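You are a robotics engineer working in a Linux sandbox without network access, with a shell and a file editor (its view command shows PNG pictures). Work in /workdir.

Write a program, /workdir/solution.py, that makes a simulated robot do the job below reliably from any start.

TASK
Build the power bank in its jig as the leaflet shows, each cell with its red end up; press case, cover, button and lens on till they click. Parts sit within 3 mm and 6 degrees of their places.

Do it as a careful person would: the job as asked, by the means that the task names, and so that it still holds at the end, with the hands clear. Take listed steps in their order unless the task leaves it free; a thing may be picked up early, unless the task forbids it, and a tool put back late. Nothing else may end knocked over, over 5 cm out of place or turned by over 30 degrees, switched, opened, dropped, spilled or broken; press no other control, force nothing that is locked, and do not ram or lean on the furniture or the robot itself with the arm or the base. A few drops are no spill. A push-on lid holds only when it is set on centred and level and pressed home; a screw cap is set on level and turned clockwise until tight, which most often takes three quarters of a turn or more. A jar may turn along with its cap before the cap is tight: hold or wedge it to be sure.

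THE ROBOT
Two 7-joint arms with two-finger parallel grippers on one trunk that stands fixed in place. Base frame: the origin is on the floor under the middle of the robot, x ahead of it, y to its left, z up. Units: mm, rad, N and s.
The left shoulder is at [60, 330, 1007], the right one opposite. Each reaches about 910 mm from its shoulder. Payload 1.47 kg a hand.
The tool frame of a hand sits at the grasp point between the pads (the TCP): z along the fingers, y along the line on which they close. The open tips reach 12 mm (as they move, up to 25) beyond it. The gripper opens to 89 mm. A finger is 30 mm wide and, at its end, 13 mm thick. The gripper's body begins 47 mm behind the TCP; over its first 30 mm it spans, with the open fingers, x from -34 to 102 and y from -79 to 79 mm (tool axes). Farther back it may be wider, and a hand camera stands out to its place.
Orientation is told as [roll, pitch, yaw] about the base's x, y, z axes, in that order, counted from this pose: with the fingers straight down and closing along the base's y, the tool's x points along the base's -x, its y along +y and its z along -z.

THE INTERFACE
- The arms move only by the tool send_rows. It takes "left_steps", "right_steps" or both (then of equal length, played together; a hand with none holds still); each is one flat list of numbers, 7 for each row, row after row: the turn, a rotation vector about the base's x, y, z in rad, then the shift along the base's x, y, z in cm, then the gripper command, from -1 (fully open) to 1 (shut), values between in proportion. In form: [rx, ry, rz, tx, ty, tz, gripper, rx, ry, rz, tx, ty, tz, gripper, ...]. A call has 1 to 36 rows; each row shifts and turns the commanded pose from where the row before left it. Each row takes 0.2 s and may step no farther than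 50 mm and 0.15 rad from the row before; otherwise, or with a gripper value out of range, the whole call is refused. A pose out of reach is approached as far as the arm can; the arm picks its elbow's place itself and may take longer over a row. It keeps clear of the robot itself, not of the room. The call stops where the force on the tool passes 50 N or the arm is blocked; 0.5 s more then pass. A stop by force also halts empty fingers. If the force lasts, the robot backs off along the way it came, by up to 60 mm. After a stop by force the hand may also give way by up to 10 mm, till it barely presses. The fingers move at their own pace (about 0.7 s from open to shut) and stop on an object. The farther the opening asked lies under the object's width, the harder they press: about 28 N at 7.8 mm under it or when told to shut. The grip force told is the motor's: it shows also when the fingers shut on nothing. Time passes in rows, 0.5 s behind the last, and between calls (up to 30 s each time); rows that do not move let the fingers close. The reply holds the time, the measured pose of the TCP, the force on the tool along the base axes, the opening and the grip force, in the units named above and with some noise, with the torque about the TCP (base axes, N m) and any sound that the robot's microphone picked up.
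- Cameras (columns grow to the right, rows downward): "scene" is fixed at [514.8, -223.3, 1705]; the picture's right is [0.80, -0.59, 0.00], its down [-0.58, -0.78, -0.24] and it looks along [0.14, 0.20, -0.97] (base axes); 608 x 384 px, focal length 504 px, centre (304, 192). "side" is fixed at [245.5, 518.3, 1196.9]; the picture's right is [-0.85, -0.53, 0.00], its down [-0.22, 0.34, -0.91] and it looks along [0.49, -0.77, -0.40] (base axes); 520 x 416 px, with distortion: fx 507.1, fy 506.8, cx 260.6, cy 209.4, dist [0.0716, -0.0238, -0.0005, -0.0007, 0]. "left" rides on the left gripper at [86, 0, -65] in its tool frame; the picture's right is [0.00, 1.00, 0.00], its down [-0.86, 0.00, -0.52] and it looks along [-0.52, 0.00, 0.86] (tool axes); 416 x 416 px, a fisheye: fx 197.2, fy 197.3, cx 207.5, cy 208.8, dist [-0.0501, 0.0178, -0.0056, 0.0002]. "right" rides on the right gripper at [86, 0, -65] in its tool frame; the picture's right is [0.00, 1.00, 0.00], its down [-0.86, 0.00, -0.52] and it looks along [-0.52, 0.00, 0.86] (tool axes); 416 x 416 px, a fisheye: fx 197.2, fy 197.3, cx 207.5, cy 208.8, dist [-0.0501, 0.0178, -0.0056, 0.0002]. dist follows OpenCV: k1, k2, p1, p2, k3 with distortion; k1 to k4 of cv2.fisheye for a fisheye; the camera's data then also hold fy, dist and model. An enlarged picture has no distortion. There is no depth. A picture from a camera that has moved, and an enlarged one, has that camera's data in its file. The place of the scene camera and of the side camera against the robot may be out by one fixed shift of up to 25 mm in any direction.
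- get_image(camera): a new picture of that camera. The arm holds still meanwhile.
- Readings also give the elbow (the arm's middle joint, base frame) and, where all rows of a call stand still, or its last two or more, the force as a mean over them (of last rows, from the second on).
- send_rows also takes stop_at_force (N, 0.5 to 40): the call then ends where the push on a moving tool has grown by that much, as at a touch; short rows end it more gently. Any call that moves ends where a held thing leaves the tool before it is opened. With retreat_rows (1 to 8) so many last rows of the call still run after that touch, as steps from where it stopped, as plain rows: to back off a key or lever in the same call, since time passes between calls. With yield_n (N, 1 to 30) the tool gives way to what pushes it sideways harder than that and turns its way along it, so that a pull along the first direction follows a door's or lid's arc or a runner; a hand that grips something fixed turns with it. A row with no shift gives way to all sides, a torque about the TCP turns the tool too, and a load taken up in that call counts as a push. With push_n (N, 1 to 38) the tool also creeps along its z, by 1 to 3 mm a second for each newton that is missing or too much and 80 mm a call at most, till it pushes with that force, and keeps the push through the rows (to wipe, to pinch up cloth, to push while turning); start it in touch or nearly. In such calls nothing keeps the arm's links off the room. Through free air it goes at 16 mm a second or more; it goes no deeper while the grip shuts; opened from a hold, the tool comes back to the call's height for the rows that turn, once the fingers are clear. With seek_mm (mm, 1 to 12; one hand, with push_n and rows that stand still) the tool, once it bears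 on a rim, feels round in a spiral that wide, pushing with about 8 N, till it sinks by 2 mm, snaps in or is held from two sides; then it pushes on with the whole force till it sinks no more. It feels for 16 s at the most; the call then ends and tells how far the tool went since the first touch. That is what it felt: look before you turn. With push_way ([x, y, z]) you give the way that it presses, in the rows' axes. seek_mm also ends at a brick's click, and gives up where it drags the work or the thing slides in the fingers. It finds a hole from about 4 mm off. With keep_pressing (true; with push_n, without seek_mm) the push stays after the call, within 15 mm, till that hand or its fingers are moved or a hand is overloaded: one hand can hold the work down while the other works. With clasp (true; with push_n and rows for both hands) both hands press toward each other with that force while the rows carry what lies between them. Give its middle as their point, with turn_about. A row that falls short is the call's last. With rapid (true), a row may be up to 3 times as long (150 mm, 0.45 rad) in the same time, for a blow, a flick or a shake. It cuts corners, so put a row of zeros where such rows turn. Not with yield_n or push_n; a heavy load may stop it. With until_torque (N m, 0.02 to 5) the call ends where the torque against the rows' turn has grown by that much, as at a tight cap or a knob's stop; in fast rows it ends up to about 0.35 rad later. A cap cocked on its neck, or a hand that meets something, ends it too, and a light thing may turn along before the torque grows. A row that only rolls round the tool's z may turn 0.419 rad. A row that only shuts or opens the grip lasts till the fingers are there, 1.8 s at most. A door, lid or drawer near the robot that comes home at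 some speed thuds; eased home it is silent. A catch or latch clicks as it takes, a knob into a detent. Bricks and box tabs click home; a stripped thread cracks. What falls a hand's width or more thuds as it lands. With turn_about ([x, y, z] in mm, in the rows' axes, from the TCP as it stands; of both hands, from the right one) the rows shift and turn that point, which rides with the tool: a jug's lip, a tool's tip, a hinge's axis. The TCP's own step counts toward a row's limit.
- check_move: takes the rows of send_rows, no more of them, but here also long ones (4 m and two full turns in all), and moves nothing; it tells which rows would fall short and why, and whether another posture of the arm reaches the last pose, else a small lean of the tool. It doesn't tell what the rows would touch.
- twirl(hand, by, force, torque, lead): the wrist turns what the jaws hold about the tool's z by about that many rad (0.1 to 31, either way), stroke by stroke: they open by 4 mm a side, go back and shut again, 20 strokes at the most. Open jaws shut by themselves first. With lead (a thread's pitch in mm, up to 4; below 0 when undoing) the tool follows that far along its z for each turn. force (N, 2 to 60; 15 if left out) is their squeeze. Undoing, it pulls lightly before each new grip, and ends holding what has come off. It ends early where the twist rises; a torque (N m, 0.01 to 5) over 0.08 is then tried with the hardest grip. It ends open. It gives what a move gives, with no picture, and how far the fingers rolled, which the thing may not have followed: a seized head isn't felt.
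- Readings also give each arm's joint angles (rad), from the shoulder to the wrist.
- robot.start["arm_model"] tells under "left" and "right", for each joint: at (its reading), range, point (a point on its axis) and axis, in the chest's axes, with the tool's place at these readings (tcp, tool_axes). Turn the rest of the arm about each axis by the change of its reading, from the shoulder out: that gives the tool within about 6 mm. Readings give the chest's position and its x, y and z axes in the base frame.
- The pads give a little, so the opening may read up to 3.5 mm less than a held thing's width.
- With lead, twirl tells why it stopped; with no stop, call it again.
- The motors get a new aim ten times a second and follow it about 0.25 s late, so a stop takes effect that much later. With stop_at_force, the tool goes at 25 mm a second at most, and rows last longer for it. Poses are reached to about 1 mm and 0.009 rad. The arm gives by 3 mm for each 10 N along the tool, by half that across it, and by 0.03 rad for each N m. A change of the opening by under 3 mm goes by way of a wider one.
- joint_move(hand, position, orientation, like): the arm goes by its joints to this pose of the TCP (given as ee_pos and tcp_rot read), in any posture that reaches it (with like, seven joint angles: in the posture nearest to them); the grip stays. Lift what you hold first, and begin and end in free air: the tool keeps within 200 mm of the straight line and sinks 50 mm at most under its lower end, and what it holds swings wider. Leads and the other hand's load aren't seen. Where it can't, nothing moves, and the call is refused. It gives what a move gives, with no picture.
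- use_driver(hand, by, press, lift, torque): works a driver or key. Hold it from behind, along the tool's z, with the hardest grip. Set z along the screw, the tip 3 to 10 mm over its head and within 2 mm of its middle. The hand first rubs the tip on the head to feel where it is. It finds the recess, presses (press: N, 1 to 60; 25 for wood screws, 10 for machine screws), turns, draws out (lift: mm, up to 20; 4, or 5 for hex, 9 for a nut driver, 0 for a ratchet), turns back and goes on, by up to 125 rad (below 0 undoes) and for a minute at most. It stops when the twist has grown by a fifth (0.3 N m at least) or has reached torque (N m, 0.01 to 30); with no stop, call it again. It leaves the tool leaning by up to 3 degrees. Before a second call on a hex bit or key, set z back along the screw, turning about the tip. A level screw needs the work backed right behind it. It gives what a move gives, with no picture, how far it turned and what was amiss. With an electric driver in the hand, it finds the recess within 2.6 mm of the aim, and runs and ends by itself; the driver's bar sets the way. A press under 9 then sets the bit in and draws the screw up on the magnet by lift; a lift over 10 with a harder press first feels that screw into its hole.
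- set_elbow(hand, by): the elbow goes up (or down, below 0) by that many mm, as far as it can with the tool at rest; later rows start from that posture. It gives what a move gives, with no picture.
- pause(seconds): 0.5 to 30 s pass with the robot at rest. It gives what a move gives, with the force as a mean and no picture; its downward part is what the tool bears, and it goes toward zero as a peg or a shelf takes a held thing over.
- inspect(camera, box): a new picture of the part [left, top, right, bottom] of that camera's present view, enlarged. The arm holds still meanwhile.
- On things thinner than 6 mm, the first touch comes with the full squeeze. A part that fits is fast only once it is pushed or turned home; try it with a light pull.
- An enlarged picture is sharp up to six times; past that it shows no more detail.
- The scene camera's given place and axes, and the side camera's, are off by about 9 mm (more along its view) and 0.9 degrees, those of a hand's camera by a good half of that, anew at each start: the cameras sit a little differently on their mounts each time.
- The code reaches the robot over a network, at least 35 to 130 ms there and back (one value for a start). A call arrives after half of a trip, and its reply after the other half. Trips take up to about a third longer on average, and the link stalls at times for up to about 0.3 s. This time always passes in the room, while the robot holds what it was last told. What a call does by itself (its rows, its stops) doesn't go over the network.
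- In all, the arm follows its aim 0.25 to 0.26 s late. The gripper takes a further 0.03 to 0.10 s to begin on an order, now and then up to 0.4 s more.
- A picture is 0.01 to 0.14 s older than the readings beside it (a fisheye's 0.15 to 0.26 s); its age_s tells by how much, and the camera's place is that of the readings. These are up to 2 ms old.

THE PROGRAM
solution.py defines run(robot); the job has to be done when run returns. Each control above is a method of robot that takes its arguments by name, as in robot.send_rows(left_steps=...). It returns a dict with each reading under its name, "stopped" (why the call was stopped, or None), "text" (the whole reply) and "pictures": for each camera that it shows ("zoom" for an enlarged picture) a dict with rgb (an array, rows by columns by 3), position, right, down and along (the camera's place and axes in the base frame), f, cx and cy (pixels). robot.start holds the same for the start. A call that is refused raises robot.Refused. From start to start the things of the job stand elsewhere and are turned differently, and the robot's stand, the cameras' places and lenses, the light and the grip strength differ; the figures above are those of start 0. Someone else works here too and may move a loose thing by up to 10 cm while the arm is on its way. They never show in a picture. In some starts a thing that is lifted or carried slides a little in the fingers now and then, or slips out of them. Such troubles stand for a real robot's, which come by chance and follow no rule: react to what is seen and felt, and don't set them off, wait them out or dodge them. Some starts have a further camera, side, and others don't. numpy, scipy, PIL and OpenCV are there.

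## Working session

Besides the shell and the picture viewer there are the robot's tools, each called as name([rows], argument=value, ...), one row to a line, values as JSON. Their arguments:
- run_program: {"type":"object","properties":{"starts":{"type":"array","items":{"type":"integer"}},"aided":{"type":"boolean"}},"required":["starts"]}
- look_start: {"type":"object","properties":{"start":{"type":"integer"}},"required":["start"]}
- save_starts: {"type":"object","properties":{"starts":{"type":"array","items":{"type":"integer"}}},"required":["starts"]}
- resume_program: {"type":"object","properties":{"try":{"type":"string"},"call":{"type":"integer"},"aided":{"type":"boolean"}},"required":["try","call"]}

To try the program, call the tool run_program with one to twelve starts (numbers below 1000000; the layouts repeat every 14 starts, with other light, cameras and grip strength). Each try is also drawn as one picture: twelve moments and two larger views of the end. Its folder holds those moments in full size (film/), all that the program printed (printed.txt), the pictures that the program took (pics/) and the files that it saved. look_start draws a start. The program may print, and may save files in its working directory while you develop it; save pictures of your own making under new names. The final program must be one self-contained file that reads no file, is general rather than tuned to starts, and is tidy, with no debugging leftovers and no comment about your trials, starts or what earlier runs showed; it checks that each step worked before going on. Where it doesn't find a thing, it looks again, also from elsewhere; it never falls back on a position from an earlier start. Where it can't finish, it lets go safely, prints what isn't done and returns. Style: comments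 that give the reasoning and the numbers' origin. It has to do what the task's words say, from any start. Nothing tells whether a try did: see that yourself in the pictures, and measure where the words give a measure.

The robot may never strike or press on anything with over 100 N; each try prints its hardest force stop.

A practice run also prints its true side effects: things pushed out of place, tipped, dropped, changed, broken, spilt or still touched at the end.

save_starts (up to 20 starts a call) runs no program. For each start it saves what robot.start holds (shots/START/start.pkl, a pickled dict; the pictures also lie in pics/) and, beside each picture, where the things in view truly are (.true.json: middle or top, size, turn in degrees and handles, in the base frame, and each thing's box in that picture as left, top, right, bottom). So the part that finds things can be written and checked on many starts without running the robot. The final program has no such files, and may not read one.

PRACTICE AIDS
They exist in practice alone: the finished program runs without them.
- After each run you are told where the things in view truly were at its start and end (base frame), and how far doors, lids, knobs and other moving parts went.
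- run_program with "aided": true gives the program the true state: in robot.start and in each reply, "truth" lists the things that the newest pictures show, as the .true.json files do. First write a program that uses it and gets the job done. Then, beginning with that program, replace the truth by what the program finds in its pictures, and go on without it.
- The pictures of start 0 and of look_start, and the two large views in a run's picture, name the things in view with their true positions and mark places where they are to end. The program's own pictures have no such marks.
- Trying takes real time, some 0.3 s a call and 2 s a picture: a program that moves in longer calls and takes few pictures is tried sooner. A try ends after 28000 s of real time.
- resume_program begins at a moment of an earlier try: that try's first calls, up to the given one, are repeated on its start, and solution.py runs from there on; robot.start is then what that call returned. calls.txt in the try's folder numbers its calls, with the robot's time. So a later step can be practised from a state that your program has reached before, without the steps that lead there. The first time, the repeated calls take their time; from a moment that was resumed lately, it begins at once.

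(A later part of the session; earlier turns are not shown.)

```bash
cd /workdir && cat src/50_handling.py src/60_job.py harness.py
```

```text
# ------------------------------------------------------------------------------------ handling

class Seat:
    """Where a part belongs. It first meets its guides `entry` mm over that pose, and the finger tips
    must stay above the height `floor`. If it `snaps`, it is home only when it has clicked."""

    def __init__(self, shape, T, entry, floor=0.0, snaps=False):
        self.shape, self.pose, self.entry, self.floor, self.snaps = shape, T, entry, floor, snaps

    def poses(self):
        return [self.pose @ turn('z', yaw) for yaw in range(0, 360, max(self.shape.period, 30))]

    def release(self, place, opening):
        """How far over its seat the part must be let go, with the tool at `place` when it is seated."""
        return self.floor + 0.8 - lowest(place, opening)


class Hold:
    """A part in a hand, or about to be: `pose` is the part's in the tool's frame."""

    def __init__(self, arm, thing, grip, goal):
        self.arm, self.thing, self.grip, self.goal, self.pose = arm, thing, grip, goal, inverse(grip.pose)
        self.clicks = arm.clicks

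    def clicked(self):
        return self.arm.clicks > self.clicks

    def tool_for(self, T):
        return T @ inverse(self.pose)

    def load(self):
        shape = self.thing.shape
        half = shape.size[:2] / 2
        return [carry(self.pose, corners((*-half, -(65 if shape is CELL else shape.height)), (*half, 0)))]

    def firm(self):
        return self.arm.squeeze > 2 and abs(self.arm.opening - self.grip.width) < 3


class Handler(Bench):
    """Picks parts up and sets them down."""

    def plan(self, thing, seat):
        """The easiest hold that is in reach and clear of the other things at both ends."""
        options = []
        for grip, arm in itertools.product(GRIPS[thing.shape], self.arms):
            pick = thing.pose @ grip.pose
            if not (arm.reaches(pick) and arm.reaches(shift(z=35) @ pick)) or lowest(pick, grip.width) < self.mat - 1:
                continue
            for goal in seat.poses():
                place = goal @ grip.pose
                if arm.reaches(place) and arm.reaches(shift(z=seat.entry + 20) @ place):
                    cost = grip.cost + 0.3 * tilt_of(pick) + 0.1 * abs(arm.bearing(pick)[0] - arm.bearing(place)[0])
                    cost += 0.5 * max(0.0, arm.stretch(pick) - 625) + (8 if arm is not self.active else 0)
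                    options.append((cost, Hold(arm, thing, grip, goal), pick, place))
        others = [other for other in self.things if other is not thing]
        best = (np.inf, None)
        for cost, hold, pick, place in sorted(options, key=lambda option: option[0]):
            if cost > best[0]:
                break
            grip = hold.grip
            place = shift(z=max(0.0, seat.release(place, grip.width))) @ place
            room = min(self.clearance(pick, grip.open, others + self.built), self.clearance(pick, grip.width, others + self.built),
                       self.clearance(place, grip.open, [other for other in others if other.shape not in (JIG, BRACKETS)]))
            if room > 1:
                best = min(best, (cost + 6 * max(0.0, 6 - room), hold), key=lambda option: option[0])
        return best[1]

    def descend(self, arm, target):
        """Goes to a pose near the mat; among the things, which may have been moved, it feels its way."""
        safe = shift(z=max(0.0, self.mat + 80 - lowest(target, arm.grip))) @ target
        self.travel(arm, safe)
        if gap(safe, target) > 0 and not arm.move(target, pace=5, force=6):
            raise Miss('something is in the way of the hand')

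    def pick(self, hold, view, recheck):
        arm, thing, grip = hold.arm, hold.thing, hold.grip
        self.use(arm)
        arm.grip = grip.open
        clear = grip.depth + thing.shape.rise - grip.at[2]  # the tips are then level with the part's top
        self.descend(arm, shift(z=clear + 12) @ thing.pose @ grip.pose)
        close_view, before = arm.picture(thing.points(8)), thing.pose
        if not self.measure(thing, [close_view]) or gap(before, thing.pose) > 3:
            thing.pose = before
            if recheck:
                raise Miss(f'the {thing.shape.name} is not where it was seen')
        elif view:
            self.measure(thing, [view, close_view])
        target = thing.pose @ grip.pose
        # The tips come down in an arc as they close. Where they must graze the mat, or sit in a slot, they
        # feel for it first; then they rise by a little less than the arc, so that they end in touch.
        arc = (tip_reach(grip.width) - tip_reach(grip.open)) * -target[2, 2]
        feel = grip.feel or lowest(target, grip.width) < self.mat + 1.2
        arm.settle(shift(z=clear + 2) @ target)
        if not arm.move(shift(z=-arc - 2 if feel else 0) @ target, pace=0.8 if feel else 2, force=2.5 if feel else 3.5):
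            if grip.depth - arc - (arm.tool - target)[2, 3] < 0.7:
                raise Miss(f'a finger landed on the {thing.shape.name}')
            arm.move(shift(z=max(0.0, arc - 0.5)) @ arm.aim)
        arm.set_opening(grip.shut)
        print('  closed', arm.opening, arm.squeeze, arm.force, 'off', (arm.tool - target)[:3, 3])  # DEV
        hold.pose = inverse(arm.tool) @ thing.pose
        if not hold.firm():
            raise Miss(f'the fingers did not get the {thing.shape.name}')
        self.holding = hold
        arm.move(shift(z=25 if thing.shape is CELL else 12) @ arm.aim, pace=5)

    def look_in_hand(self, hold):
        """Measures how the part sits in the fingers; it may have slid on the way."""
        arm, shape = hold.arm, hold.thing.shape
        view = arm.picture(Thing(shape, arm.tool @ hold.pose).points(12))
        if not hold.firm():
            raise Miss(f'the {shape.name} slipped out of the fingers')
        give = (4, 4, 2, 8, 8, 6) if shape.period > 1 else (3, 3, 1 if shape is CELL else 0.1, 0.1, 0.1, 0.1)
        exact, quality = fit([view], shape, view.tool @ hold.pose, give, span=4 if shape.period > 1 else 2.5)
        d = six_of(inverse(view.tool @ hold.pose) @ exact); print('  in hand q %.2f' % quality, d[:3], np.degrees(d[3:]), arm.opening, arm.squeeze)  # DEV
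        if quality > 0.4:
            hold.pose = inverse(view.tool) @ exact

    def set_down(self, hold, seat):
        """Lowers the part into its guides as far as the fingers can go. If it meets an edge, it is lifted,
        looked at and tried again, a little to one side after the first times."""
        arm = hold.arm
        self.travel(arm, shift(z=seat.entry + 16) @ hold.tool_for(hold.goal), hold.load(), pace=30)
        for aside in [(0, 0)] * 2 + [(0.9, 0), (-0.9, 0), (0, 0.9), (0, -0.9), (0, 0)]:
            self.look_in_hand(hold)
            place = hold.tool_for(shift(*aside) @ hold.goal)
            release = seat.release(place, hold.grip.width)
            arm.settle(shift(z=max(seat.entry + 2, release)) @ place)
            if release > seat.entry:
                return
            # The first 3 mm decide, and go slowly so that a touch is a light one.
            entered = arm.move(shift(z=max(seat.entry - 3, release)) @ place, pace=1, force=3.5)
            if entered and release < seat.entry - 3 and not hold.clicked():
                arm.move(shift(z=max(release, -2)) @ place, pace=2 if seat.entry < 30 else 4, force=6)
            down = (arm.tool - place)[2, 3] < max(release + 1.5, 2.2)
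            print('  set', aside, 'release %.1f' % max(release, -9), 'at', (arm.tool - place)[:3, 3], arm.force)  # DEV
            for force in (8, 13):  # the catches take some 5 N; much over 13 the part slides in the fingers
                if down and seat.snaps and not hold.clicked():
                    arm.push(force)
                    print('  push', force, (arm.tool - place)[:3, 3], arm.force)  # DEV
            if down or hold.clicked():
                return
            arm.move(shift(z=seat.entry + 6) @ place, pace=5)
        raise Miss(f'the {hold.thing.shape.name} would not go into its place')

    def let_go(self, hold):
        arm = hold.arm
        hold.thing.pose = arm.tool @ hold.pose
        arm.set_opening(hold.grip.open)
        self.holding = None
        arm.move(shift(z=hold.grip.depth + 12) @ arm.aim, pace=5)

    def put_back(self, hold):
        """Sets the part down where it was taken from."""
        hold.goal = hold.thing.pose
        self.set_down(hold, Seat(hold.thing.shape, hold.goal, 14 if hold.thing.shape is CELL else 2))
        self.let_go(hold)

    def flatten(self, thing):
        """Pushes a plate that lies askew, with an edge on the mat, back up onto its 7 mm ribs."""
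        tilt, half = np.radians(tilt_of(thing.pose)), thing.shape.size[:2] / 2
        slope = thing.pose[2, :2]
        axis = int(abs(slope[1]) > abs(slope[0]))
        frame = level(*thing.place[:2], self.mat, yaw_of(thing.pose)) @ turn('z', 90 * axis + (0 if slope[axis] > 0 else 180))
        # The rib's edge is 7 / sin(tilt) from the plate's; the plate's middle is to end 10 mm past it.
        stroke = np.clip(7 / np.sin(tilt) - half[axis] + 10, 10, 30)
        others = [other for other in self.things + self.built if other is not thing]
        options = []
        for grip, arm in itertools.product(grips(ACROSS + ALONG, 0, 1.6, 0), self.arms):
            tips = carry(grip.pose, hand_points(0))
            start = frame @ shift(-half[axis] * np.cos(tilt) - tips[tips[:, 2] < 3, 0].max() - 3, 0, 1.6) @ grip.pose
            end = shift(*frame[:3, 0] * (stroke + 3)) @ start
            if arm.reaches(start) and arm.reaches(end) and arm.reaches(shift(z=35) @ start):
                room = min(self.clearance(T, 0, others) for T in (start, end))
                if room > 1:  # the flat of a finger pushes straighter than its edge
                    options.append((grip.cost - 15 * abs(grip.pose[0, 1]) + 6 * max(0.0, 6 - room), arm, start, end))
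        if not options:
            raise Failure(f'the {thing.shape.name} lies askew where no finger gets at it')
        _, arm, start, end = min(options, key=lambda option: option[0])
        self.use(arm)
        arm.grip = 0.0
        self.descend(arm, shift(z=4) @ start)
        arm.move(shift(z=-3) @ start, pace=0.8, force=2.5)
        print('  flatten: touch', (arm.tool - start)[:3, 3], arm.force, 'stroke', stroke)  # DEV
        arm.move(shift(*(end - start)[:3, 3]) @ arm.aim, pace=2.5, force=8)
        print('  flatten: end', (arm.tool - end)[:3, 3], arm.force)  # DEV
        thing.pose = shift(*frame[:3, 0] * stroke) @ thing.pose
        arm.move(shift(*frame[:3, 0] * -3) @ arm.aim, shift(*frame[:2, 0] * -3, 20) @ arm.aim, pace=5)

# ----------------------------------------------------------------------------------------- job

class Builder(Handler):
    """Takes the leaflet's steps in their order."""

    holding = None

    def install(self, seat):
        """Puts a part in its place, and gives its pose as seen there afterwards."""
        shape, troubles = seat.shape, 0
        thing = min(self.all(shape), key=lambda thing: norm(thing.place - self.right.shoulder))
        mark(self, seat)  # DEV
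        for attempt in range(6):
            try:
                seen_at = thing.pose
                view = self.locate(thing) if attempt or shape is not CELL else None
                hold = self.plan(thing, seat)
                if tilt_of(thing.pose) > 3 and (not hold or hold.grip.depth < 2):
                    self.flatten(thing)
                    continue
                if not hold:
                    raise Failure(f'no hand gets at the {shape.name}')
                print('  plan', hold.arm.side, 'cost', hold.grip.cost, 'w', hold.grip.width, 'depth', hold.grip.depth, 'tilt %.0f' % tilt_of(thing.pose @ hold.grip.pose), show(thing.pose))  # DEV
                self.pick(hold, view, recheck=not troubles or gap(seen_at, thing.pose) > 2)
                self.set_down(hold, seat)
                self.let_go(hold)
                self.check(hold, seat)
                if seat.snaps and not hold.clicked():
                    self.press(thing)
                    self.check(hold, seat)
                self.things.remove(thing)
                self.built.append(thing)
                return thing.pose
            except Miss as miss:
                print(f'{miss}; trying again')
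                troubles += 1
                self.recover()
        raise Failure(f'the {shape.name} could not be put in')

    def recover(self):
        arm = self.active
        if self.holding and self.holding.firm():
            self.put_back(self.holding)
        if self.holding:
            self.holding.thing.pose = arm.tool @ self.holding.pose
        self.holding = None
        arm.set_opening(min(WIDE_OPEN, max(arm.grip, arm.opening + 5)))
        arm.move(self.over(arm, arm.aim), pace=15)

    def check(self, hold, seat):
        arm, thing, shape = hold.arm, hold.thing, seat.shape
        thing.pose = hold.goal
        view = arm.picture(thing.points(14)) if shape is CELL else self.go_and_see(arm, thing.points(12), 150)
        exact, quality = fit([view], shape, hold.goal, (3, 3, 3, 8, 6, 4) if shape.period > 1 else (3, 3, 2, 0.1, 0.1, 0.1),
                             span=4 if shape.period > 1 else 2)
        off = six_of(inverse(hold.goal) @ exact)
        print('  check q %.2f' % quality, off[:3], np.degrees(off[3:]), 'z over mat %.1f' % (exact[2, 3] - self.mat))  # DEV
        if quality < 0.4 or norm(off[:3]) > 3.5 or np.degrees(norm(off[3:])) > 4:
            raise Failure(f'the {shape.name} does not sit in its place')
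        thing.pose = level(*exact[:3, 3], yaw_of(exact))

    def press(self, thing):
        """Presses with shut fingers on the part's top (on the far wall of the case) till it clicks."""
        arm, at = self.right, (0, 25, 0) if thing.shape is CASE else (0, 0, 0)
        self.use(arm)
        clicks, arm.grip = arm.clicks, 0.0
        target = min((thing.pose @ Grip(heading, 0, 0, 0, 0, at).pose for heading in ALONG),
                     key=lambda T: abs(arm.bearing(T)[0] - arm.heading()) + 1000 * (not arm.reaches(T)))
        self.travel(arm, shift(z=15) @ target)
        arm.settle(shift(z=4) @ target)
        arm.move(shift(z=-4) @ target, pace=1, force=3)
        for force in (8, 14, 20, 27, 35):
            if arm.clicks == clicks:
                arm.push(force)
                print('  push', force, (arm.tool - target)[:3, 3], arm.force)  # DEV
        arm.move(shift(z=15) @ arm.aim, pace=5)
        if arm.clicks == clicks:
            raise Failure(f'the {thing.shape.name} did not click')

    def cell_tops(self, spacer):
        """The middle and direction of the eight red ends."""
        guesses = [spacer @ shift(*at, 43.2) for at in CELL_PLACES]
        points = np.vstack([around(T[:3, 3], 16) for T in guesses])
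        arm = self.active
        heading = arm.heading()
        views = [self.go_and_see(arm, points, 150, heading),
                 self.go_and_see(arm, points, 150, heading + 120 * np.sign(arm.azimuth(spacer[:3, 3]) - heading))]
        tops = []
        for guess in guesses:
            T, quality = fit(views, CELL, guess, (3, 3, 3, 0.1, 0.1, 0.1), span=2)
            if quality < 0.5 or gap(T, guess) > 3.5:
                raise Failure('a cell does not stand in its place')
            tops.append(T[:3, 3])
        along = np.array(CELL_PLACES)[:, 0] @ np.array(tops)
        return level(*np.mean(tops, axis=0), np.degrees(np.arctan2(along[1], along[0])))

    def steps(self):
        """Heights are those of the parts' tops over the mat, from the parts' sizes."""
        jig = self.all(JIG)[0]
        self.locate(jig, self.right)
        # The leaflet is drawn from the robot's side, with the ports to the left: a part's x points right.
        base = level(*jig.place[:2], self.mat, wrap(yaw_of(jig.pose) + 90, 180) - 90)
        rim = self.mat + 19.6
        self.install(Seat(BLUE, base @ shift(z=13.2), 8.2, rim))
        grey = self.install(Seat(GREY, base @ shift(z=35.3), 6.4, rim))
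        grey = level(*grey[:2, 3], self.mat + 35.3, yaw_of(grey))
        for at in CELL_PLACES:
            self.install(Seat(CELL, grey @ shift(*at, 43.2), 22, self.mat + 79))
        tops = self.cell_tops(grey)
        black = self.install(Seat(BLACK, level(*tops[:2, 3], self.mat + 79.4, yaw_of(tops)), 10.2, 0))
        pins = level(*black[:2, 3], self.mat + 79.4, wrap(yaw_of(black) + 90, 180) - 90)
        self.install(Seat(RED, pins @ shift(z=1.8), 9, pins[2, 3]))
        self.install(Seat(YELLOW, pins @ shift(z=3.6), 7.2, pins[2, 3]))
        self.install(Seat(BOARD, pins @ shift(z=5.4), 5.4, pins[2, 3]))
        case = self.install(Seat(CASE, pins @ shift(z=14.8), 74, snaps=True))
        case = level(*case[:2, 3], self.mat + 94.2, wrap(yaw_of(case) + 90, 180) - 90)
        cover = self.install(Seat(COVER, case @ shift(z=2.2), 4, snaps=True))
        for shape, at in ((BUTTON, BUTTON_PLACE), (LENS, LENS_PLACE)):  # each has a 3 mm stem under its head
            top = level(*carry(cover, (*at, 0))[:2], self.mat + 96.4 + LIES[shape] - 3)
            self.install(Seat(shape, top, 3, snaps=True))

    def withdraw(self):
        """Sets down what the hand holds, and takes it clear of the work."""
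        if self.active:
            self.recover()
            self.park(self.active)


def run(robot):
    robot = Spy(robot)  # DEV
    builder = Builder(robot)
    try:
        builder.first_look()
        builder.steps()
        print('The power bank is built.')
    except (Failure, robot.Refused) as trouble:
        traceback.print_exc()  # DEV
        done = [thing.shape for thing in builder.built]
        left = [shape.name for shape in GRIPS if done.count(shape) < (8 if shape is CELL else 1)]
        print(f'Stopped: {trouble}. Not done: {", ".join(left)}.')
    try:
        builder.withdraw()
    except (Failure, robot.Refused) as trouble:
        print(f'The hand could not be taken clear: {trouble}.')

# ======================= DEV HARNESS =======================
import pickle, time, os, traceback
np.set_printoptions(precision=2, suppress=True, linewidth=170)
LOG = []
def show(T):
    e = Rotation.from_matrix(T[:3, :3]).as_euler('xyz', degrees=True); return '%.2f %.2f %.2f|r%.1f p%.1f y%.1f' % (*T[:3, 3], *e)
TAG = ['']
NCALL = [0]
_picture = Arm.picture
def _pic(self, points):
    v = _picture(self, points)
    v.id = len(LOG)
    LOG.append(dict(id=v.id, tag=TAG[0], side=self.side, rgb=v.rgb.astype(np.uint8), camera=v.camera, f=v.f, centre=v.centre, tool=v.tool,
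                    opening=v.opening, gains=v.gains, time=self.reply['time'], call=NCALL[0]))
    with open('views.pkl', 'ab') as f: pickle.dump(LOG[-1], f)
    LOG[-1] = None
    return v
Arm.picture = _pic
class Spy:
    def __init__(s, r): s.r = r; s.start = r.start; s.Refused = r.Refused
    def __getattr__(s, k):
        f = getattr(s.r, k)
        def g(**kw):
            NCALL[0] += 1
            r = f(**kw)
            n = ' / '.join(l for l in note(r).split(' / ') if 'as much as was asked' not in l)
            if k != 'inspect' and n.strip(): print('   [call %d t=%s %s]' % (NCALL[0], r.get('time'), k), n[:300], {kk: r[kk] for kk in r if not kk.startswith(('left', 'right', 'chest', 'time', 'text', 'stopped', 'pictures', 'truth'))})
            return r
        return g
_move = Arm.move
def note(r): return ' / '.join(l for l in r['text'].split('\n') if not l.startswith(('left_', 'right_', 'chest', 'time')) and 'joints allow' not in l)
def _mv(self, *t, **kw):
    try: return _move(self, *t, **kw)
    finally:
        e = self.tool[:3, 3] - t[-1][:3, 3]
        with open('moves.txt', 'a') as f:
            print(NCALL[0], self.reply['time'], self.side, 'to', t[-1][:3, 3], 'err', e, 'rot %.2f' % np.degrees(norm(six_of(inverse(t[-1]) @ self.tool)[3:])), 'w', self.opening, 'F', self.force, 'str %.0f' % self.stretch(t[-1]), 'q', self.reply[self.side + '_joint angles'], kw, (self.reply['stopped'] or '')[:70], file=f)
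Arm.move = _mv
def truth(robot, name):
    return [t for t in robot.start.get('truth', []) if t['name'] == name]
import base64, zlib
SHAPES = {k: v for k, v in globals().items() if isinstance(v, Shape)}
class _P(pickle.Pickler):
    def persistent_id(s, o):
        if isinstance(o, Shape): return [k for k, v in SHAPES.items() if v is o][0]
        if isinstance(o, Spy): return 'ROBOT'
        if isinstance(o, type) and o.__name__ in globals() and globals()[o.__name__] is o and o.__module__ == Arm.__module__: return 'C:' + o.__name__
def save(b, name):
    for a in b.arms: a.reply = {k: v for k, v in a.reply.items() if k not in ('pictures', 'arm_model', 'truth')}
    with open('state_%s.pkl' % name, 'wb') as f: _P(f).dump(b)
    print('### state', name, 'after call', NCALL[0], 't', max(a.reply['time'] for a in b.arms))
def restore(robot, blob):
    import io
    spy = Spy(robot)
    class U(pickle.Unpickler):
        def persistent_load(s, k): return spy if k == 'ROBOT' else globals()[k[2:]] if k.startswith('C:') else SHAPES[k]
    return U(io.BytesIO(base64.b64decode(blob))).load()
_fit = fit
def fit(views, shape, guess, leeway, **kw):
    T, q = _fit(views, shape, guess, leeway, **kw)
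    if not (shape is CELL and tuple(leeway[:3]) == (3, 3, 2)):
        with open('fits.pkl', 'ab') as f: pickle.dump(dict(views=[v.id for v in views], shape=[k for k, v in SHAPES.items() if v is shape][0], guess=guess, leeway=leeway, kw=kw, T=T, q=q), f)
    return T, q
def mark(b, seat):
    TAG[0] = seat.shape.name; n = len(b.built)
    b.seat = seat
    for a in b.arms: a.reply = {k: v for k, v in a.reply.items() if k not in ('pictures', 'arm_model', 'truth')}
    with open('state_%02d.pkl' % n, 'wb') as f: _P(f).dump(b)
    print('== %d %s  call %d t %.0f view %d' % (n, seat.shape.name, NCALL[0], max(a.reply['time'] for a in b.arms), len(LOG)))
```

```bash
cd /workdir && cat vt.py sv.py refit.py bx.sh exp.py lay.py; ls runs | tail -20; ls runs/024_start10
```

```text
from lib import *
import pickle, time, json, sys
from PIL import Image, ImageDraw
np.set_printoptions(precision=2,suppress=True,linewidth=170)
def overlay(view,shape,T,span=1.0,k=2,gamma=0.7):
    im=Image.fromarray((255*(np.clip(view.rgb*view.gains,0,255)/255)**gamma).astype(np.uint8)); im=im.resize((im.width*k,im.height*k),Image.BICUBIC); d=ImageDraw.Draw(im)
    e=find_edges(view,shape,T,span)
    if e:
        P,px,ac,w=e; m=view.project(carry(T,P)); miss=((m-px)*ac).sum(1)
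        for a,b,ww,mm in zip((m+.5)*k-.5,(px+.5)*k-.5,w,miss):
            c=(0,255,0) if ww>0.25 and abs(mm)<0.25 else (255,255,0) if ww>0.25 and abs(mm)<0.5 else (255,0,255) if ww>0.25 else (0,200,255)
            d.ellipse([a[0]-1,a[1]-1,a[0]+1,a[1]+1],fill=c)
            if ww>0.25: d.line([*a,*b],fill=c)
    return im
def sheet(ims,cols,out='/tmp/a.png',size=None):
    if size: ims=[i.resize((size,int(size*i.height/i.width)),Image.LANCZOS) for i in ims]
    w=max(i.width for i in ims); h=max(i.height for i in ims); W=Image.new('RGB',(w*cols,h*((len(ims)+cols-1)//cols)))
    for j,i in enumerate(ims): W.paste(i,((j%cols)*w,(j//cols)*h))
    W.save(out)
def show(T):
    e=Rotation.from_matrix(T[:3,:3]).as_euler('xyz',degrees=True); return '%.2f %.2f %.2f | r%.1f p%.1f y%.2f'%(*T[:3,3],*e)
def rundir(run):
    import glob
    a=str(run).split('.'); return sorted(glob.glob(f'runs/{int(a[0]):03d}_'+(f'start{a[1]}' if len(a)>1 else '*'))+(glob.glob(f'runs/{int(a[0]):03d}_start{a[1]}_*') if len(a)>1 else []))[0]
def fits(run):
    out=[]
    with open(rundir(run)+'/fits.pkl','rb') as f:
        while True:
            try: out.append(pickle.load(f))
            except EOFError: return out
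def load(run):
    import glob
    d=rundir(run); out=[]
    with open(d+'/views.pkl','rb') as f:
        while True:
            try: l=pickle.load(f)
            except EOFError: break
            v=View.__new__(View); v.__dict__.update(l); v.rgb=l['rgb'].astype(np.float32); out.append(v)
    return out
def img(v,gamma=0.8,text=True):
    im=Image.fromarray((255*(v.rgb/255)**gamma).astype(np.uint8))
    if text: ImageDraw.Draw(im).text((3,3),f'{v.id} {v.tag} {v.side[0]} c{v.call}',fill=(0,255,255))
    return im
# sv.py run cols ids/tags... : sheet of views -> /tmp/a.png
from vt import *
V=load(sys.argv[1]); sel=[]
for a in sys.argv[3:]:
    if a.lstrip('-').isdigit(): sel.append(V[int(a)])
    elif ':' in a: i,j=a.split(':'); sel+=V[int(i) if i else None:int(j) if j else None]
    else: sel+=[v for v in V if v.tag.startswith(a)]
sheet([img(v) for v in sel],int(sys.argv[2]))
# refit.py shape run... : repeat the logged fits with the present code
from vt import *
import lib,os
name=sys.argv[1]; ims=[]; sh=getattr(lib,name)
for run in sys.argv[2:]:
    V=load(run)
    for f in fits(run):
        if f['shape']==name and V[f['views'][0]].tag:
            T,q=fit([V[i] for i in f['views']],sh,f['guess'],f['leeway'],**f['kw'])
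            d=six_of(inverse(f['guess'])@T)
            print(run,f['views'],show(T),'q %.2f (was %.2f)'%(q,f['q']),'vs guess',d[:3],np.degrees(d[3:]),'vs old',(T-f['T'])[:3,3])
            if len(f['views'])==1:
                im=overlay(V[f['views'][0]],sh,T,k=int(os.environ.get('K',2))); ImageDraw.Draw(im).text((3,3),f"{run} {f['views']} q{q:.2f}",fill=(0,255,255)); ims.append(im)
sheet(ims[int(os.environ.get('S',0)):][:int(os.environ.get('N',4))],int(os.environ.get('C',2)))
#!/bin/bash
cd /workdir; cat exp.py $1 > /tmp/dev_cat.py; ./build.sh /tmp/dev_cat.py $2

def job(robot):
    b = restore(robot, STATE); b.__class__ = Builder
    b.__dict__.setdefault('built', [])
    for a in b.arms: a.__dict__.setdefault('clicks', 0); a.read(robot.start); a.clicks = 0
    return b
import json,glob
for n in range(14):
    seen={}
    for f in sorted(glob.glob(f'shots/{n}/pics/*.true.json')):
        for t in json.load(open(f))['things']: seen[(t['name'],tuple(t['centre']))]=t
    s=''
    cells=[t['centre'] for t in seen.values() if 'round' in t['name']]
    for key,ab in (('blue','B'),('grey','G'),('black','K'),('red','R'),('insul','Y'),('power','P'),('orange','O'),('top','C')):
        for t in seen.values():
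            if t['name'].startswith(key): s+=' %s(%d,%d %d'%(ab,t['centre'][0],t['centre'][1],t['yaw'])+(' t%d z%d-%d'%(t['tilt'],t['foot_top_z'][0]-737,t['foot_top_z'][1]-737) if ab in 'BRYP' else '')+')'
    print(n,s,'cells x%d-%d y%d..%d'%(min(c[0] for c in cells),max(c[0] for c in cells),min(c[1] for c in cells),max(c[1] for c in cells)))
print({t['name']:(t['size'],t['foot_top_z']) for t in seen.values()})
011_start10
011_start4
012_start0
013_start0
014_start0
015_start0
016_start0
017_start0
018_start0
019_start0
020_start0
021_start0
022_start0
023_start0
024_start0
024_start1
024_start10
024_start3
024_start4
024_start8
calls.txt
film
film.png
fits.pkl
moves.txt
pics
printed.txt
solution.py
state_00.pkl
state_01.pkl
state_02.pkl
state_03.pkl
state_04.pkl
state_05.pkl
state_06.pkl
state_07.pkl
state_08.pkl
state_09.pkl
state_10.pkl
state_11.pkl
state_12.pkl
state_13.pkl
state_14.pkl
state_15.pkl
state_16.pkl
state_17.pkl
views.pkl
```

```bash
cd /workdir && for s in 0 1 3 4 8 10; do echo "######## $s"; awk '/== 14 /{p=1} p' runs/024_start$s/printed.txt | cut -c1-220 | head -70; done
```

```text
######## 0
######## 1
== 14 orange case  call 415 t 685 view 75
  plan right cost 0.0 w 53 depth 18 tilt 0 749.89 -298.06 810.93|r0.0 p0.0 y89.1
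  closed 52.7 27.2 [0.  0.2 0.8] off [-0.57  0.53  0.08]
  in hand q 0.86 [-0.26  0.74 -0.06] [ 0.06 -0.04 -0.04] 52.7 27.4
   [call 434 t=719.0 send_rows] heard: snap {'heard': 'snap'}
  set (0, 0) release -9.0 at [0.4  0.26 0.31] [-1.9  0.3  2.5]
  check q 1.00 [ 0.43 -0.46  0.5 ] [-0.08 -0.26 -0.11] z over mat 94.7
== 15 top cover  call 439 t 725 view 79
  plan right cost 30.0 w 73.6 depth 2.3 tilt 30 820.37 -182.73 742.89|r0.1 p0.1 y-81.1
  closed 73.5 10.9 [1.1 1.  3. ] off [1.64 0.1  0.16]
  in hand q 0.91 [ 0.13  0.62 -0.82] [ 0.91 -0.69  0.03] 73.5 10.1
  set (0, 0) release -9.0 at [ 0.13 -0.05  2.28] [-0.4 -0.6  0.9]
  in hand q 0.92 [-0.01 -0.18  0.45] [ 3.22 -0.27 -0.01] 73.5 10.1
   [call 465 t=763.3 send_rows] heard: snap {'heard': 'snap'}
  set (0, 0) release -9.0 at [-0.31 -0.03 -0.01] [-3.3 -0.4  5.1]
  check q 0.90 [-0.05  0.33  0.96] [-0.38 -0.19 -0.03] z over mat 97.4
== 16 button  call 470 t 769 view 84
  plan right cost 5.0 w 12.6 depth 3.8 tilt 5 571.46 -29.39 743.94|r-0.0 p-0.0 y-0.0
  closed 13.3 16.1 [0.1 0.5 0.2] off [-0.63 -0.01 -1.19]
  in hand q 0.50 [-0.37 -2.57  0.01] [-0.01 -0.   -0.  ] 13.3 16.1
  set (0, 0) release -9.0 at [ 0.22 -0.01  1.4 ] [-2.1 -1.7  5.2]
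  push 8 [0.92 0.19 1.5 ] [-2.4 -0.5  7.9]
  push 13 [0.92 0.29 1.4 ] [-3.5 -1.5 12.8]
the right arm fell short by 10 mm; trying again
Traceback (most recent call last):
  File "solution.py", line 1265, in run
    builder.steps()
    ~~~~~~~~~~~~~^^
  File "solution.py", line 1251, in steps
    self.install(Seat(shape, top, 3, snaps=True))
    ~~~~~~~~~~~~^^^^^^^^^^^^^^^^^^^^^^^^^^^^^^^^^
  File "solution.py", line 1147, in install
    view = self.locate(thing) if attempt or shape is not CELL else None
           ~~~~~~~~~~~^^^^^^^
  File "solution.py", line 927, in locate
    self.refind(thing)
    ~~~~~~~~~~~^^^^^^^
  File "solution.py", line 932, in refind
    self.survey([thing.shape], thing.place)
    ~~~~~~~~~~~^^^^^^^^^^^^^^^^^^^^^^^^^^^^
  File "solution.py", line 887, in survey
    raise Failure('not found: ' + ', '.join(shape.name for shape in shapes))
<run_path>.Failure: not found: button
Stopped: not found: button. Not done: button, lens.
######## 3
== 14 orange case  call 389 t 669 view 75
  plan right cost 0.0 w 53 depth 18 tilt 0 728.65 -296.35 811.25|r0.0 p-0.0 y83.1
  closed 52.6 28.0 [-0.5 -0.7 -0.1] off [-0.12 -0.64 -0.05]
  in hand q 0.86 [ 0.45 -0.12  0.23] [ 0.16 -0.34  0.04] 52.6 27.6
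  set (0, 0) release -9.0 at [ 1.09 -0.66 59.99] [-0.7 -1.4  0.1]
  in hand q 0.84 [-0.04  0.03  0.06] [ 0.   -0.14  0.02] 52.6 27.4
  set (0, 0) release -9.0 at [-0.14 -1.31 58.24] [ 0.2  0.3 -0.2]
  in hand q 0.85 [0.1 0.  0.1] [ 0.09 -0.19  0.06] 52.6 28.0
   [call 420 t=719.8 send_rows] heard: snap {'heard': 'snap'}
  set (0.9, 0) release -9.0 at [-1.04  0.27  0.44] [-1.9  0.3  0.1]
  check q 1.00 [-0.21  0.3   0.55] [-0.04 -0.09  0.13] z over mat 94.7
== 15 top cover  call 425 t 726 view 81
  plan right cost 30.0 w 73.6 depth 2.3 tilt 30 824.89 -224.17 742.79|r-0.0 p-0.0 y-108.9
  closed 73.5 10.8 [0.6 0.7 0.6] off [ 0.79 -1.09  0.67]
  in hand q 0.86 [0.77 0.82 0.15] [ 0.99 -0.74  0.63] 73.5 10.7
  set (0, 0) release -9.0 at [0.1  0.16 2.68] [-1.3 -1.   0.3]
  in hand q 0.86 [0.13 0.01 0.08] [ 0.19  0.44 -0.18] 73.5 10.6
   [call 453 t=770.3 send_rows] heard: snap {'heard': 'snap'}
  set (0, 0) release -9.0 at [-0.3  -0.31  0.45] [-3.  -0.1  5.1]
  check q 0.96 [0.25 0.25 0.79] [-0.28 -0.39  0.06] z over mat 97.2
== 16 button  call 458 t 776 view 86
  plan right cost 0.0 w 12.6 depth 3.8 tilt 0 591.15 -20.40 744.03|r-0.0 p-0.0 y0.0
  closed 13.2 16.0 [ 0.  -1.3 -0.2] off [-0.32 -0.16  0.38]
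  in hand q 0.72 [ 0.05 -2.09  0.01] [-0.01 -0.   -0.  ] 13.2 16.2
  set (0, 0) release -9.0 at [0.73 0.1  0.86] [-1.6 -1.7  5.1]
  push 8 [ 1.13 -0.6  -0.14] [-1.6 -1.4  6.2]
   [call 477 t=811.5 send_rows] heard: snap {'heard': 'snap'}
  push 13 [ 1.23 -0.6  -0.14] [-3.9 -3.6 12.6]
   [call 478 t=812.9 send_rows] heard: pop {'heard': 'pop'}
the right arm fell short by 10 mm; trying again
Traceback (most recent call last):
  File "solution.py", line 1265, in run
    builder.steps()
    ~~~~~~~~~~~~~^^
  File "solution.py", line 1251, in steps
    self.install(Seat(shape, top, 3, snaps=True))
    ~~~~~~~~~~~~^^^^^^^^^^^^^^^^^^^^^^^^^^^^^^^^^
  File "solution.py", line 1147, in install
    view = self.locate(thing) if attempt or shape is not CELL else None
           ~~~~~~~~~~~^^^^^^^
  File "solution.py", line 927, in locate
    self.refind(thing)
    ~~~~~~~~~~~^^^^^^^
  File "solution.py", line 932, in refind
    self.survey([thing.shape], thing.place)
    ~~~~~~~~~~~^^^^^^^^^^^^^^^^^^^^^^^^^^^^
  File "solution.py", line 887, in survey
    raise Failure('not found: ' + ', '.join(shape.name for shape in shapes))
<run_path>.Failure: not found: button
Stopped: not found: button. Not done: button, lens.
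######## 4
== 14 orange case  call 386 t 664 view 76
  plan right cost 45 w 3.2 depth 16 tilt 5 794.87 -278.85 811.64|r0.0 p0.0 y104.7
  closed 2.7 25.2 [-0.1 -0.2  0. ] off [-0.7   1.34  0.88]
  in hand q 1.00 [ 1.45 -0.61  0.04] [ 0.09 -0.64 -0.02] 2.7 25.3
  set (0, 0) release -9.0 at [ 0.03  0.18 13.11] [ 0.2 -0.7  1.2]
  in hand q 1.00 [-0.02  0.03 -0.08] [-0.01 -0.    0.02] 2.7 25.0
  set (0, 0) release -9.0 at [-0.82 -0.14 13.23] [0.6 0.3 0. ]
  in hand q 1.00 [ 0.04 -0.05  0.04] [-0.02  0.03 -0.01] 2.7 25.5
  set (0.9, 0) release -9.0 at [ 0.03 -0.2  13.15] [-0.9 -0.9  0.5]
  in hand q 1.00 [ 0.    0.02 -0.02] [-0.   -0.01 -0.01] 2.7 24.7
  set (-0.9, 0) release -9.0 at [ 0.41 -0.2  13.33] [ 0.3 -0.9  0.5]
  in hand q 1.00 [0.   0.   0.01] [0.02 0.   0.03] 2.7 25.0
  set (0, 0.9) release -9.0 at [ 0.59  0.3  13.14] [-0.1 -0.3  0.5]
  in hand q 0.99 [ 0.    0.01 -0.01] [ 0.02  0.03 -0.  ] 2.7 25.2
  set (0, -0.9) release -9.0 at [-0.01 -0.19 13.21] [-0.2  0.6  0.7]
  in hand q 1.00 [-0.03 -0.03 -0.02] [-0.01 -0.09 -0.03] 2.7 24.7
  set (0, 0) release -9.0 at [ 0.24  0.16 13.05] [ 0.  -1.3 -0.7]
the orange case would not go into its place; trying again
  in hand q 0.91 [ 0.12 -0.06  0.1 ] [ 0.02 -0.11 -0.1 ] 2.7 25.1
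  set (0, 0) release -9.0 at [0.41 0.08 0.8 ] [-1.6 -0.1  3.8]
  plan right cost 45 w 3.2 depth 16 tilt 5 794.99 -280.03 811.55|r0.0 p0.0 y104.7
  closed 2.9 25.3 [0.  0.7 0.4] off [-0.31 -0.07 -0.46]
  in hand q 1.00 [ 0.06 -0.62 -0.04] [ 0.03 -0.71 -0.01] 2.9 24.7
  set (0, 0) release -9.0 at [ 0.5   0.25 14.51] [-1.  -0.5  0.5]
  in hand q 0.99 [ 0.02  0.01 -0.02] [-0.04 -0.05 -0.03] 2.9 25.3
  set (0, 0) release -9.0 at [ 1.    0.27 14.63] [-0.6 -0.6  0.1]
  in hand q 1.00 [ 0.02 -0.03  0.05] [ 0.01 -0.05 -0.01] 2.9 25.2
  set (0.9, 0) release -9.0 at [ 0.54  0.78 14.62] [-1.1 -0.6  1.2]
  in hand q 1.00 [-0.02  0.08 -0.07] [0.11 0.04 0.04] 2.9 25.6
  set (-0.9, 0) release -9.0 at [-0.05  0.66 14.52] [ 0.4 -0.2  0.2]
  in hand q 1.00 [-0.1   0.1  -0.19] [0.02 0.16 0.11] 2.9 25.2
  set (0, 0.9) release -9.0 at [ 0.57 -0.12 14.4 ] [-0.3 -1.3 -0.2]
  in hand q 1.00 [ 0.02 -0.02  0.07] [-0.01 -0.05 -0.03] 2.9 24.5
  set (0, -0.9) release -9.0 at [ 0.11  0.1  14.5 ] [-0.1 -0.5  1.2]
  in hand q 1.00 [ 0.    0.02 -0.04] [-0.    0.03 -0.01] 2.9 25.1
  set (0, 0) release -9.0 at [ 0.7   0.2  14.24] [-0.1 -1.5 -0.3]
the orange case would not go into its place; trying again
  in hand q 0.91 [ 0.14 -0.13  0.16] [-0.   -0.25 -0.13] 2.9 25.4
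  set (0, 0) release -9.0 at [ 0.75 -0.22  0.53] [-0.5 -1.5  3.2]
  plan right cost 45 w 3.2 depth 16 tilt 5 795.40 -281.62 811.63|r0.0 p0.0 y104.9
  closed 2.5 25.0 [-0.4  0.7  2.2] off [-0.03  0.05  0.72]
  in hand q 1.00 [ 0.01 -0.44  0.67] [-0.15 -0.51 -0.15] 2.5 25.0
  set (0, 0) release -9.0 at [ 0.2   0.49 13.87] [-0.5 -1.2 -0.3]
  in hand q 1.00 [0.02 0.02 0.01] [ 0.02 -0.05 -0.05] 2.5 24.8
  set (0, 0) release -9.0 at [ 0.62  0.4  14.03] [-0.8 -0.3  0.9]
  in hand q 1.00 [-0.01  0.02 -0.01] [-0.01  0.02  0.01] 2.5 25.0
  set (0.9, 0) release -9.0 at [-0.  -0.  14.1] [-0.5 -0.7  1.5]
  in hand q 1.00 [-0.01 -0.01  0.  ] [ 0.06 -0.    0.01] 2.5 25.2
  set (-0.9, 0) release -9.0 at [ 0.92  0.19 14.01] [-0.7 -0.4  0.7]
  in hand q 1.00 [ 0.02  0.02 -0.  ] [-0.02  0.03  0.  ] 2.5 25.0
  set (0, 0.9) release -9.0 at [ 0.29  0.61 13.99] [0.3 0.2 0.1]
  in hand q 1.00 [-0.    0.01 -0.03] [0.02 0.04 0.02] 2.5 25.2
  set (0, -0.9) release -9.0 at [ 0.57  0.62 13.82] [-0.3 -0.2  0.1]
  in hand q 1.00 [ 0.01 -0.03  0.01] [-0.02 -0.08 -0.03] 2.5 25.2
  set (0, 0) release -9.0 at [ 0.32  0.11 13.89] [-0.4  0.  -0.3]
the orange case would not go into its place; trying again
  in hand q 0.90 [ 0.1  -0.1   0.15] [ 0.06 -0.21 -0.13] 2.5 25.3
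  set (0, 0) release -9.0 at [0.94 0.02 1.21] [-1.9 -1.2  3.3]
  plan right cost 45 w 3.2 depth 16 tilt 5 796.65 -285.50 811.54|r0.1 p-0.0 y105.1
the orange case is not where it was seen; trying again
  plan right cost 45 w 3.2 depth 16 tilt 5 795.74 -282.87 811.68|r0.0 p0.0 y105.1
  closed 2.8 25.2 [0.2 1.1 0.4] off [0.4  0.06 0.17]
  in hand q 1.00 [-0.07 -0.8   0.09] [-0.07 -0.68 -0.1 ] 2.8 24.8
  set (0, 0) release -9.0 at [-0.49  0.69 13.99] [ 0.4  0.  -0.9]
  in hand q 1.00 [0.04 0.01 0.  ] [ 0.02 -0.06 -0.02] 2.8 24.6
  set (0, 0) release -9.0 at [ 0.62  0.42 14.04] [-0.3 -0.2 -0.1]
  in hand q 1.00 [-0.06  0.05 -0.06] [0.04 0.01 0.01] 2.8 25.5
  set (0.9, 0) release -9.0 at [-0.03  0.46 14.07] [ 0.1 -0.7  0.7]
  in hand q 1.00 [ 0.   -0.01 -0.05] [0.   0.03 0.02] 2.8 25.4
  set (-0.9, 0) release -9.0 at [ 0.26  0.27 14.1 ] [-0.3  0.3  0. ]
######## 8
== 14 orange case  call 404 t 646 view 73
  plan right cost 0.0 w 53 depth 18 tilt 0 754.80 -303.26 811.01|r0.0 p-0.0 y90.0
  closed 53.1 22.7 [ 0.2 -0.4 -0.4] off [-0.83 -0.34 -1.81]
  in hand q 0.81 [-0.14  1.09  0.59] [-0.53  0.19 -0.01] 53.1 22.3
   [call 423 t=680.8 send_rows] heard: snap {'heard': 'snap'}
  set (0, 0) release -9.0 at [-0.69 -0.38  0.95] [0.1 0.3 3. ]
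  check q 1.00 [0.08 0.33 0.49] [-0.01  0.03  0.13] z over mat 94.7
== 15 top cover  call 428 t 687 view 77
  plan right cost 30.0 w 73.6 depth 2.3 tilt 30 800.11 -168.45 742.86|r0.1 p-0.1 y-90.3
  closed 73.4 8.4 [2.  0.  1.2] off [ 0.33  0.45 -0.21]
  in hand q 0.91 [-0.35  0.24 -0.46] [ 0.91 -0.76  0.41] 73.4 8.0
  set (0, 0) release -9.0 at [0.37 0.34 2.89] [-0.9  0.3  0. ]
  in hand q 0.92 [-0.   -0.04  0.62] [ 3.01 -0.26 -0.02] 73.4 8.3
  set (0, 0) release -9.0 at [ 0.29 -0.06  1.33] [-2.   0.   5.5]
  push 8 [0.69 0.04 0.83] [-3.5 -0.3  7.1]
  push 13 [0.99 0.04 0.43] [-7. -2. 14.]
the right arm fell short by 7 mm; trying again
Traceback (most recent call last):
  File "solution.py", line 1265, in run
    builder.steps()
    ~~~~~~~~~~~~~^^
  File "solution.py", line 1248, in steps
    cover = self.install(Seat(COVER, case @ shift(z=2.2), 4, snaps=True))
  File "solution.py", line 1147, in install
    view = self.locate(thing) if attempt or shape is not CELL else None
           ~~~~~~~~~~~^^^^^^^
  File "solution.py", line 927, in locate
    self.refind(thing)
    ~~~~~~~~~~~^^^^^^^
  File "solution.py", line 932, in refind
    self.survey([thing.shape], thing.place)
    ~~~~~~~~~~~^^^^^^^^^^^^^^^^^^^^^^^^^^^^
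  File "solution.py", line 887, in survey
    raise Failure('not found: ' + ', '.join(shape.name for shape in shapes))
<run_path>.Failure: not found: top cover
Stopped: not found: top cover. Not done: top cover, button, lens.
######## 10
== 14 orange case  call 384 t 642 view 73
  plan right cost 0.0 w 53 depth 18 tilt 0 760.16 -292.54 811.37|r0.1 p-0.0 y89.9
  closed 53.4 21.9 [ 0.  -0.3 -0.1] off [ 0.61 -0.01  0.14]
  in hand q 0.86 [ 0.06 -0.97  0.13] [ 0.57 -0.25  0.06] 53.4 20.8
   [call 404 t=681.6 send_rows] heard: snap {'heard': 'snap'}
  set (0, 0) release -9.0 at [0.27 0.57 0.71] [-2.3 -0.4  1.9]
  check q 1.00 [-0.    0.18  0.8 ] [ 0.11 -0.08 -0.05] z over mat 95.0
== 15 top cover  call 409 t 688 view 77
  plan right cost 30.0 w 73.6 depth 2.3 tilt 30 830.35 -135.72 742.99|r0.1 p-0.0 y-99.2
  closed 74.1 8.2 [1.  0.6 3. ] off [ 1.48 -0.34 -0.22]
  in hand q 0.85 [ 0.48  0.86 -0.61] [-0.14  0.21 -0.26] 74.1 7.7
  set (0, 0) release -9.0 at [-0.27  0.23  3.56] [-0.9 -0.3  0.3]
  in hand q 0.88 [0.   0.06 0.05] [-0.32  0.04  0.01] 74.1 8.5
   [call 439 t=733.0 send_rows] heard: snap {'heard': 'snap'}
  set (0, 0) release -9.0 at [-0.2  -0.09  0.84] [-1.5 -1.3  5.2]
  check q 0.98 [ 0.32 -0.21  1.15] [-0.35 -0.13  0.08] z over mat 97.5
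== 16 button  call 446 t 743 view 82
  plan right cost 5.0 w 12.6 depth 3.8 tilt 5 542.14 -46.87 744.15|r0.0 p-0.0 y-0.0
  closed 13.3 13.1 [0.9 0.5 0.3] off [-0.23 -0.29  0.08]
  in hand q 0.83 [ 0.55 -0.83  0.01] [-0.   -0.01 -0.  ] 13.3 12.6
   [call 462 t=785.2 send_rows] heard: snap {'heard': 'snap'}
  set (0, 0) release -9.0 at [ 0.44 -0.05  0.89] [ 1.1 -0.3  1.2]
  check q 0.84 [0.12 0.73 1.78] [ 0. -0. -0.] z over mat 102.7
== 17 lens  call 467 t 791 view 86
  plan right cost 0.0 w 18 depth 4.6 tilt 0 555.39 -210.47 745.02|r-0.0 p-0.0 y0.0
  closed 18.1 11.4 [-0.2  0.1 -0.2] off [ 0.32  0.8  -0.75]
  in hand q 1.00 [0.12 0.34 0.05] [ 0.03  0.01 -0.  ] 18.1 10.3
  set (0, 0) release -9.0 at [0.27 0.27 5.45] [-0.1 -1.1  0.8]
  in hand q 1.00 [ 0.03 -0.1   0.03] [ 0.02  0.01 -0.  ] 18.1 11.9
  set (0, 0) release -9.0 at [0.3  0.27 6.18] [-0.1  0.5  0.8]
  in hand q 1.00 [-0.04  0.05  0.05] [ 0.03  0.01 -0.  ] 18.1 11.4
   [call 498 t=837.7 send_rows] heard: pop {'heard': 'pop'}
   [call 499 t=839.7 send_rows] heard: snap {'heard': 'snap'}
  set (0.9, 0) release -9.0 at [-0.93  0.41  1.23] [-0.9  0.4 -1.1]
  check q 0.78 [-0.17 -6.63 23.14] [ 0.02 -0.    0.  ] z over mat 124.8
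Traceback (most recent call last):
  File "solution.py", line 1265, in run
    builder.steps()
    ~~~~~~~~~~~~~^^
  File "solution.py", line 1251, in steps
    self.install(Seat(shape, top, 3, snaps=True))
    ~~~~~~~~~~~~^^^^^^^^^^^^^^^^^^^^^^^^^^^^^^^^^
  File "solution.py", line 1158, in install
    self.check(hold, seat)
    ~~~~~~~~~~^^^^^^^^^^^^
  File "solution.py", line 1190, in check
    raise Failure(f'the {shape.name} does not sit in its place')
<run_path>.Failure: the lens does not sit in its place
Stopped: the lens does not sit in its place. Not done: lens.
```

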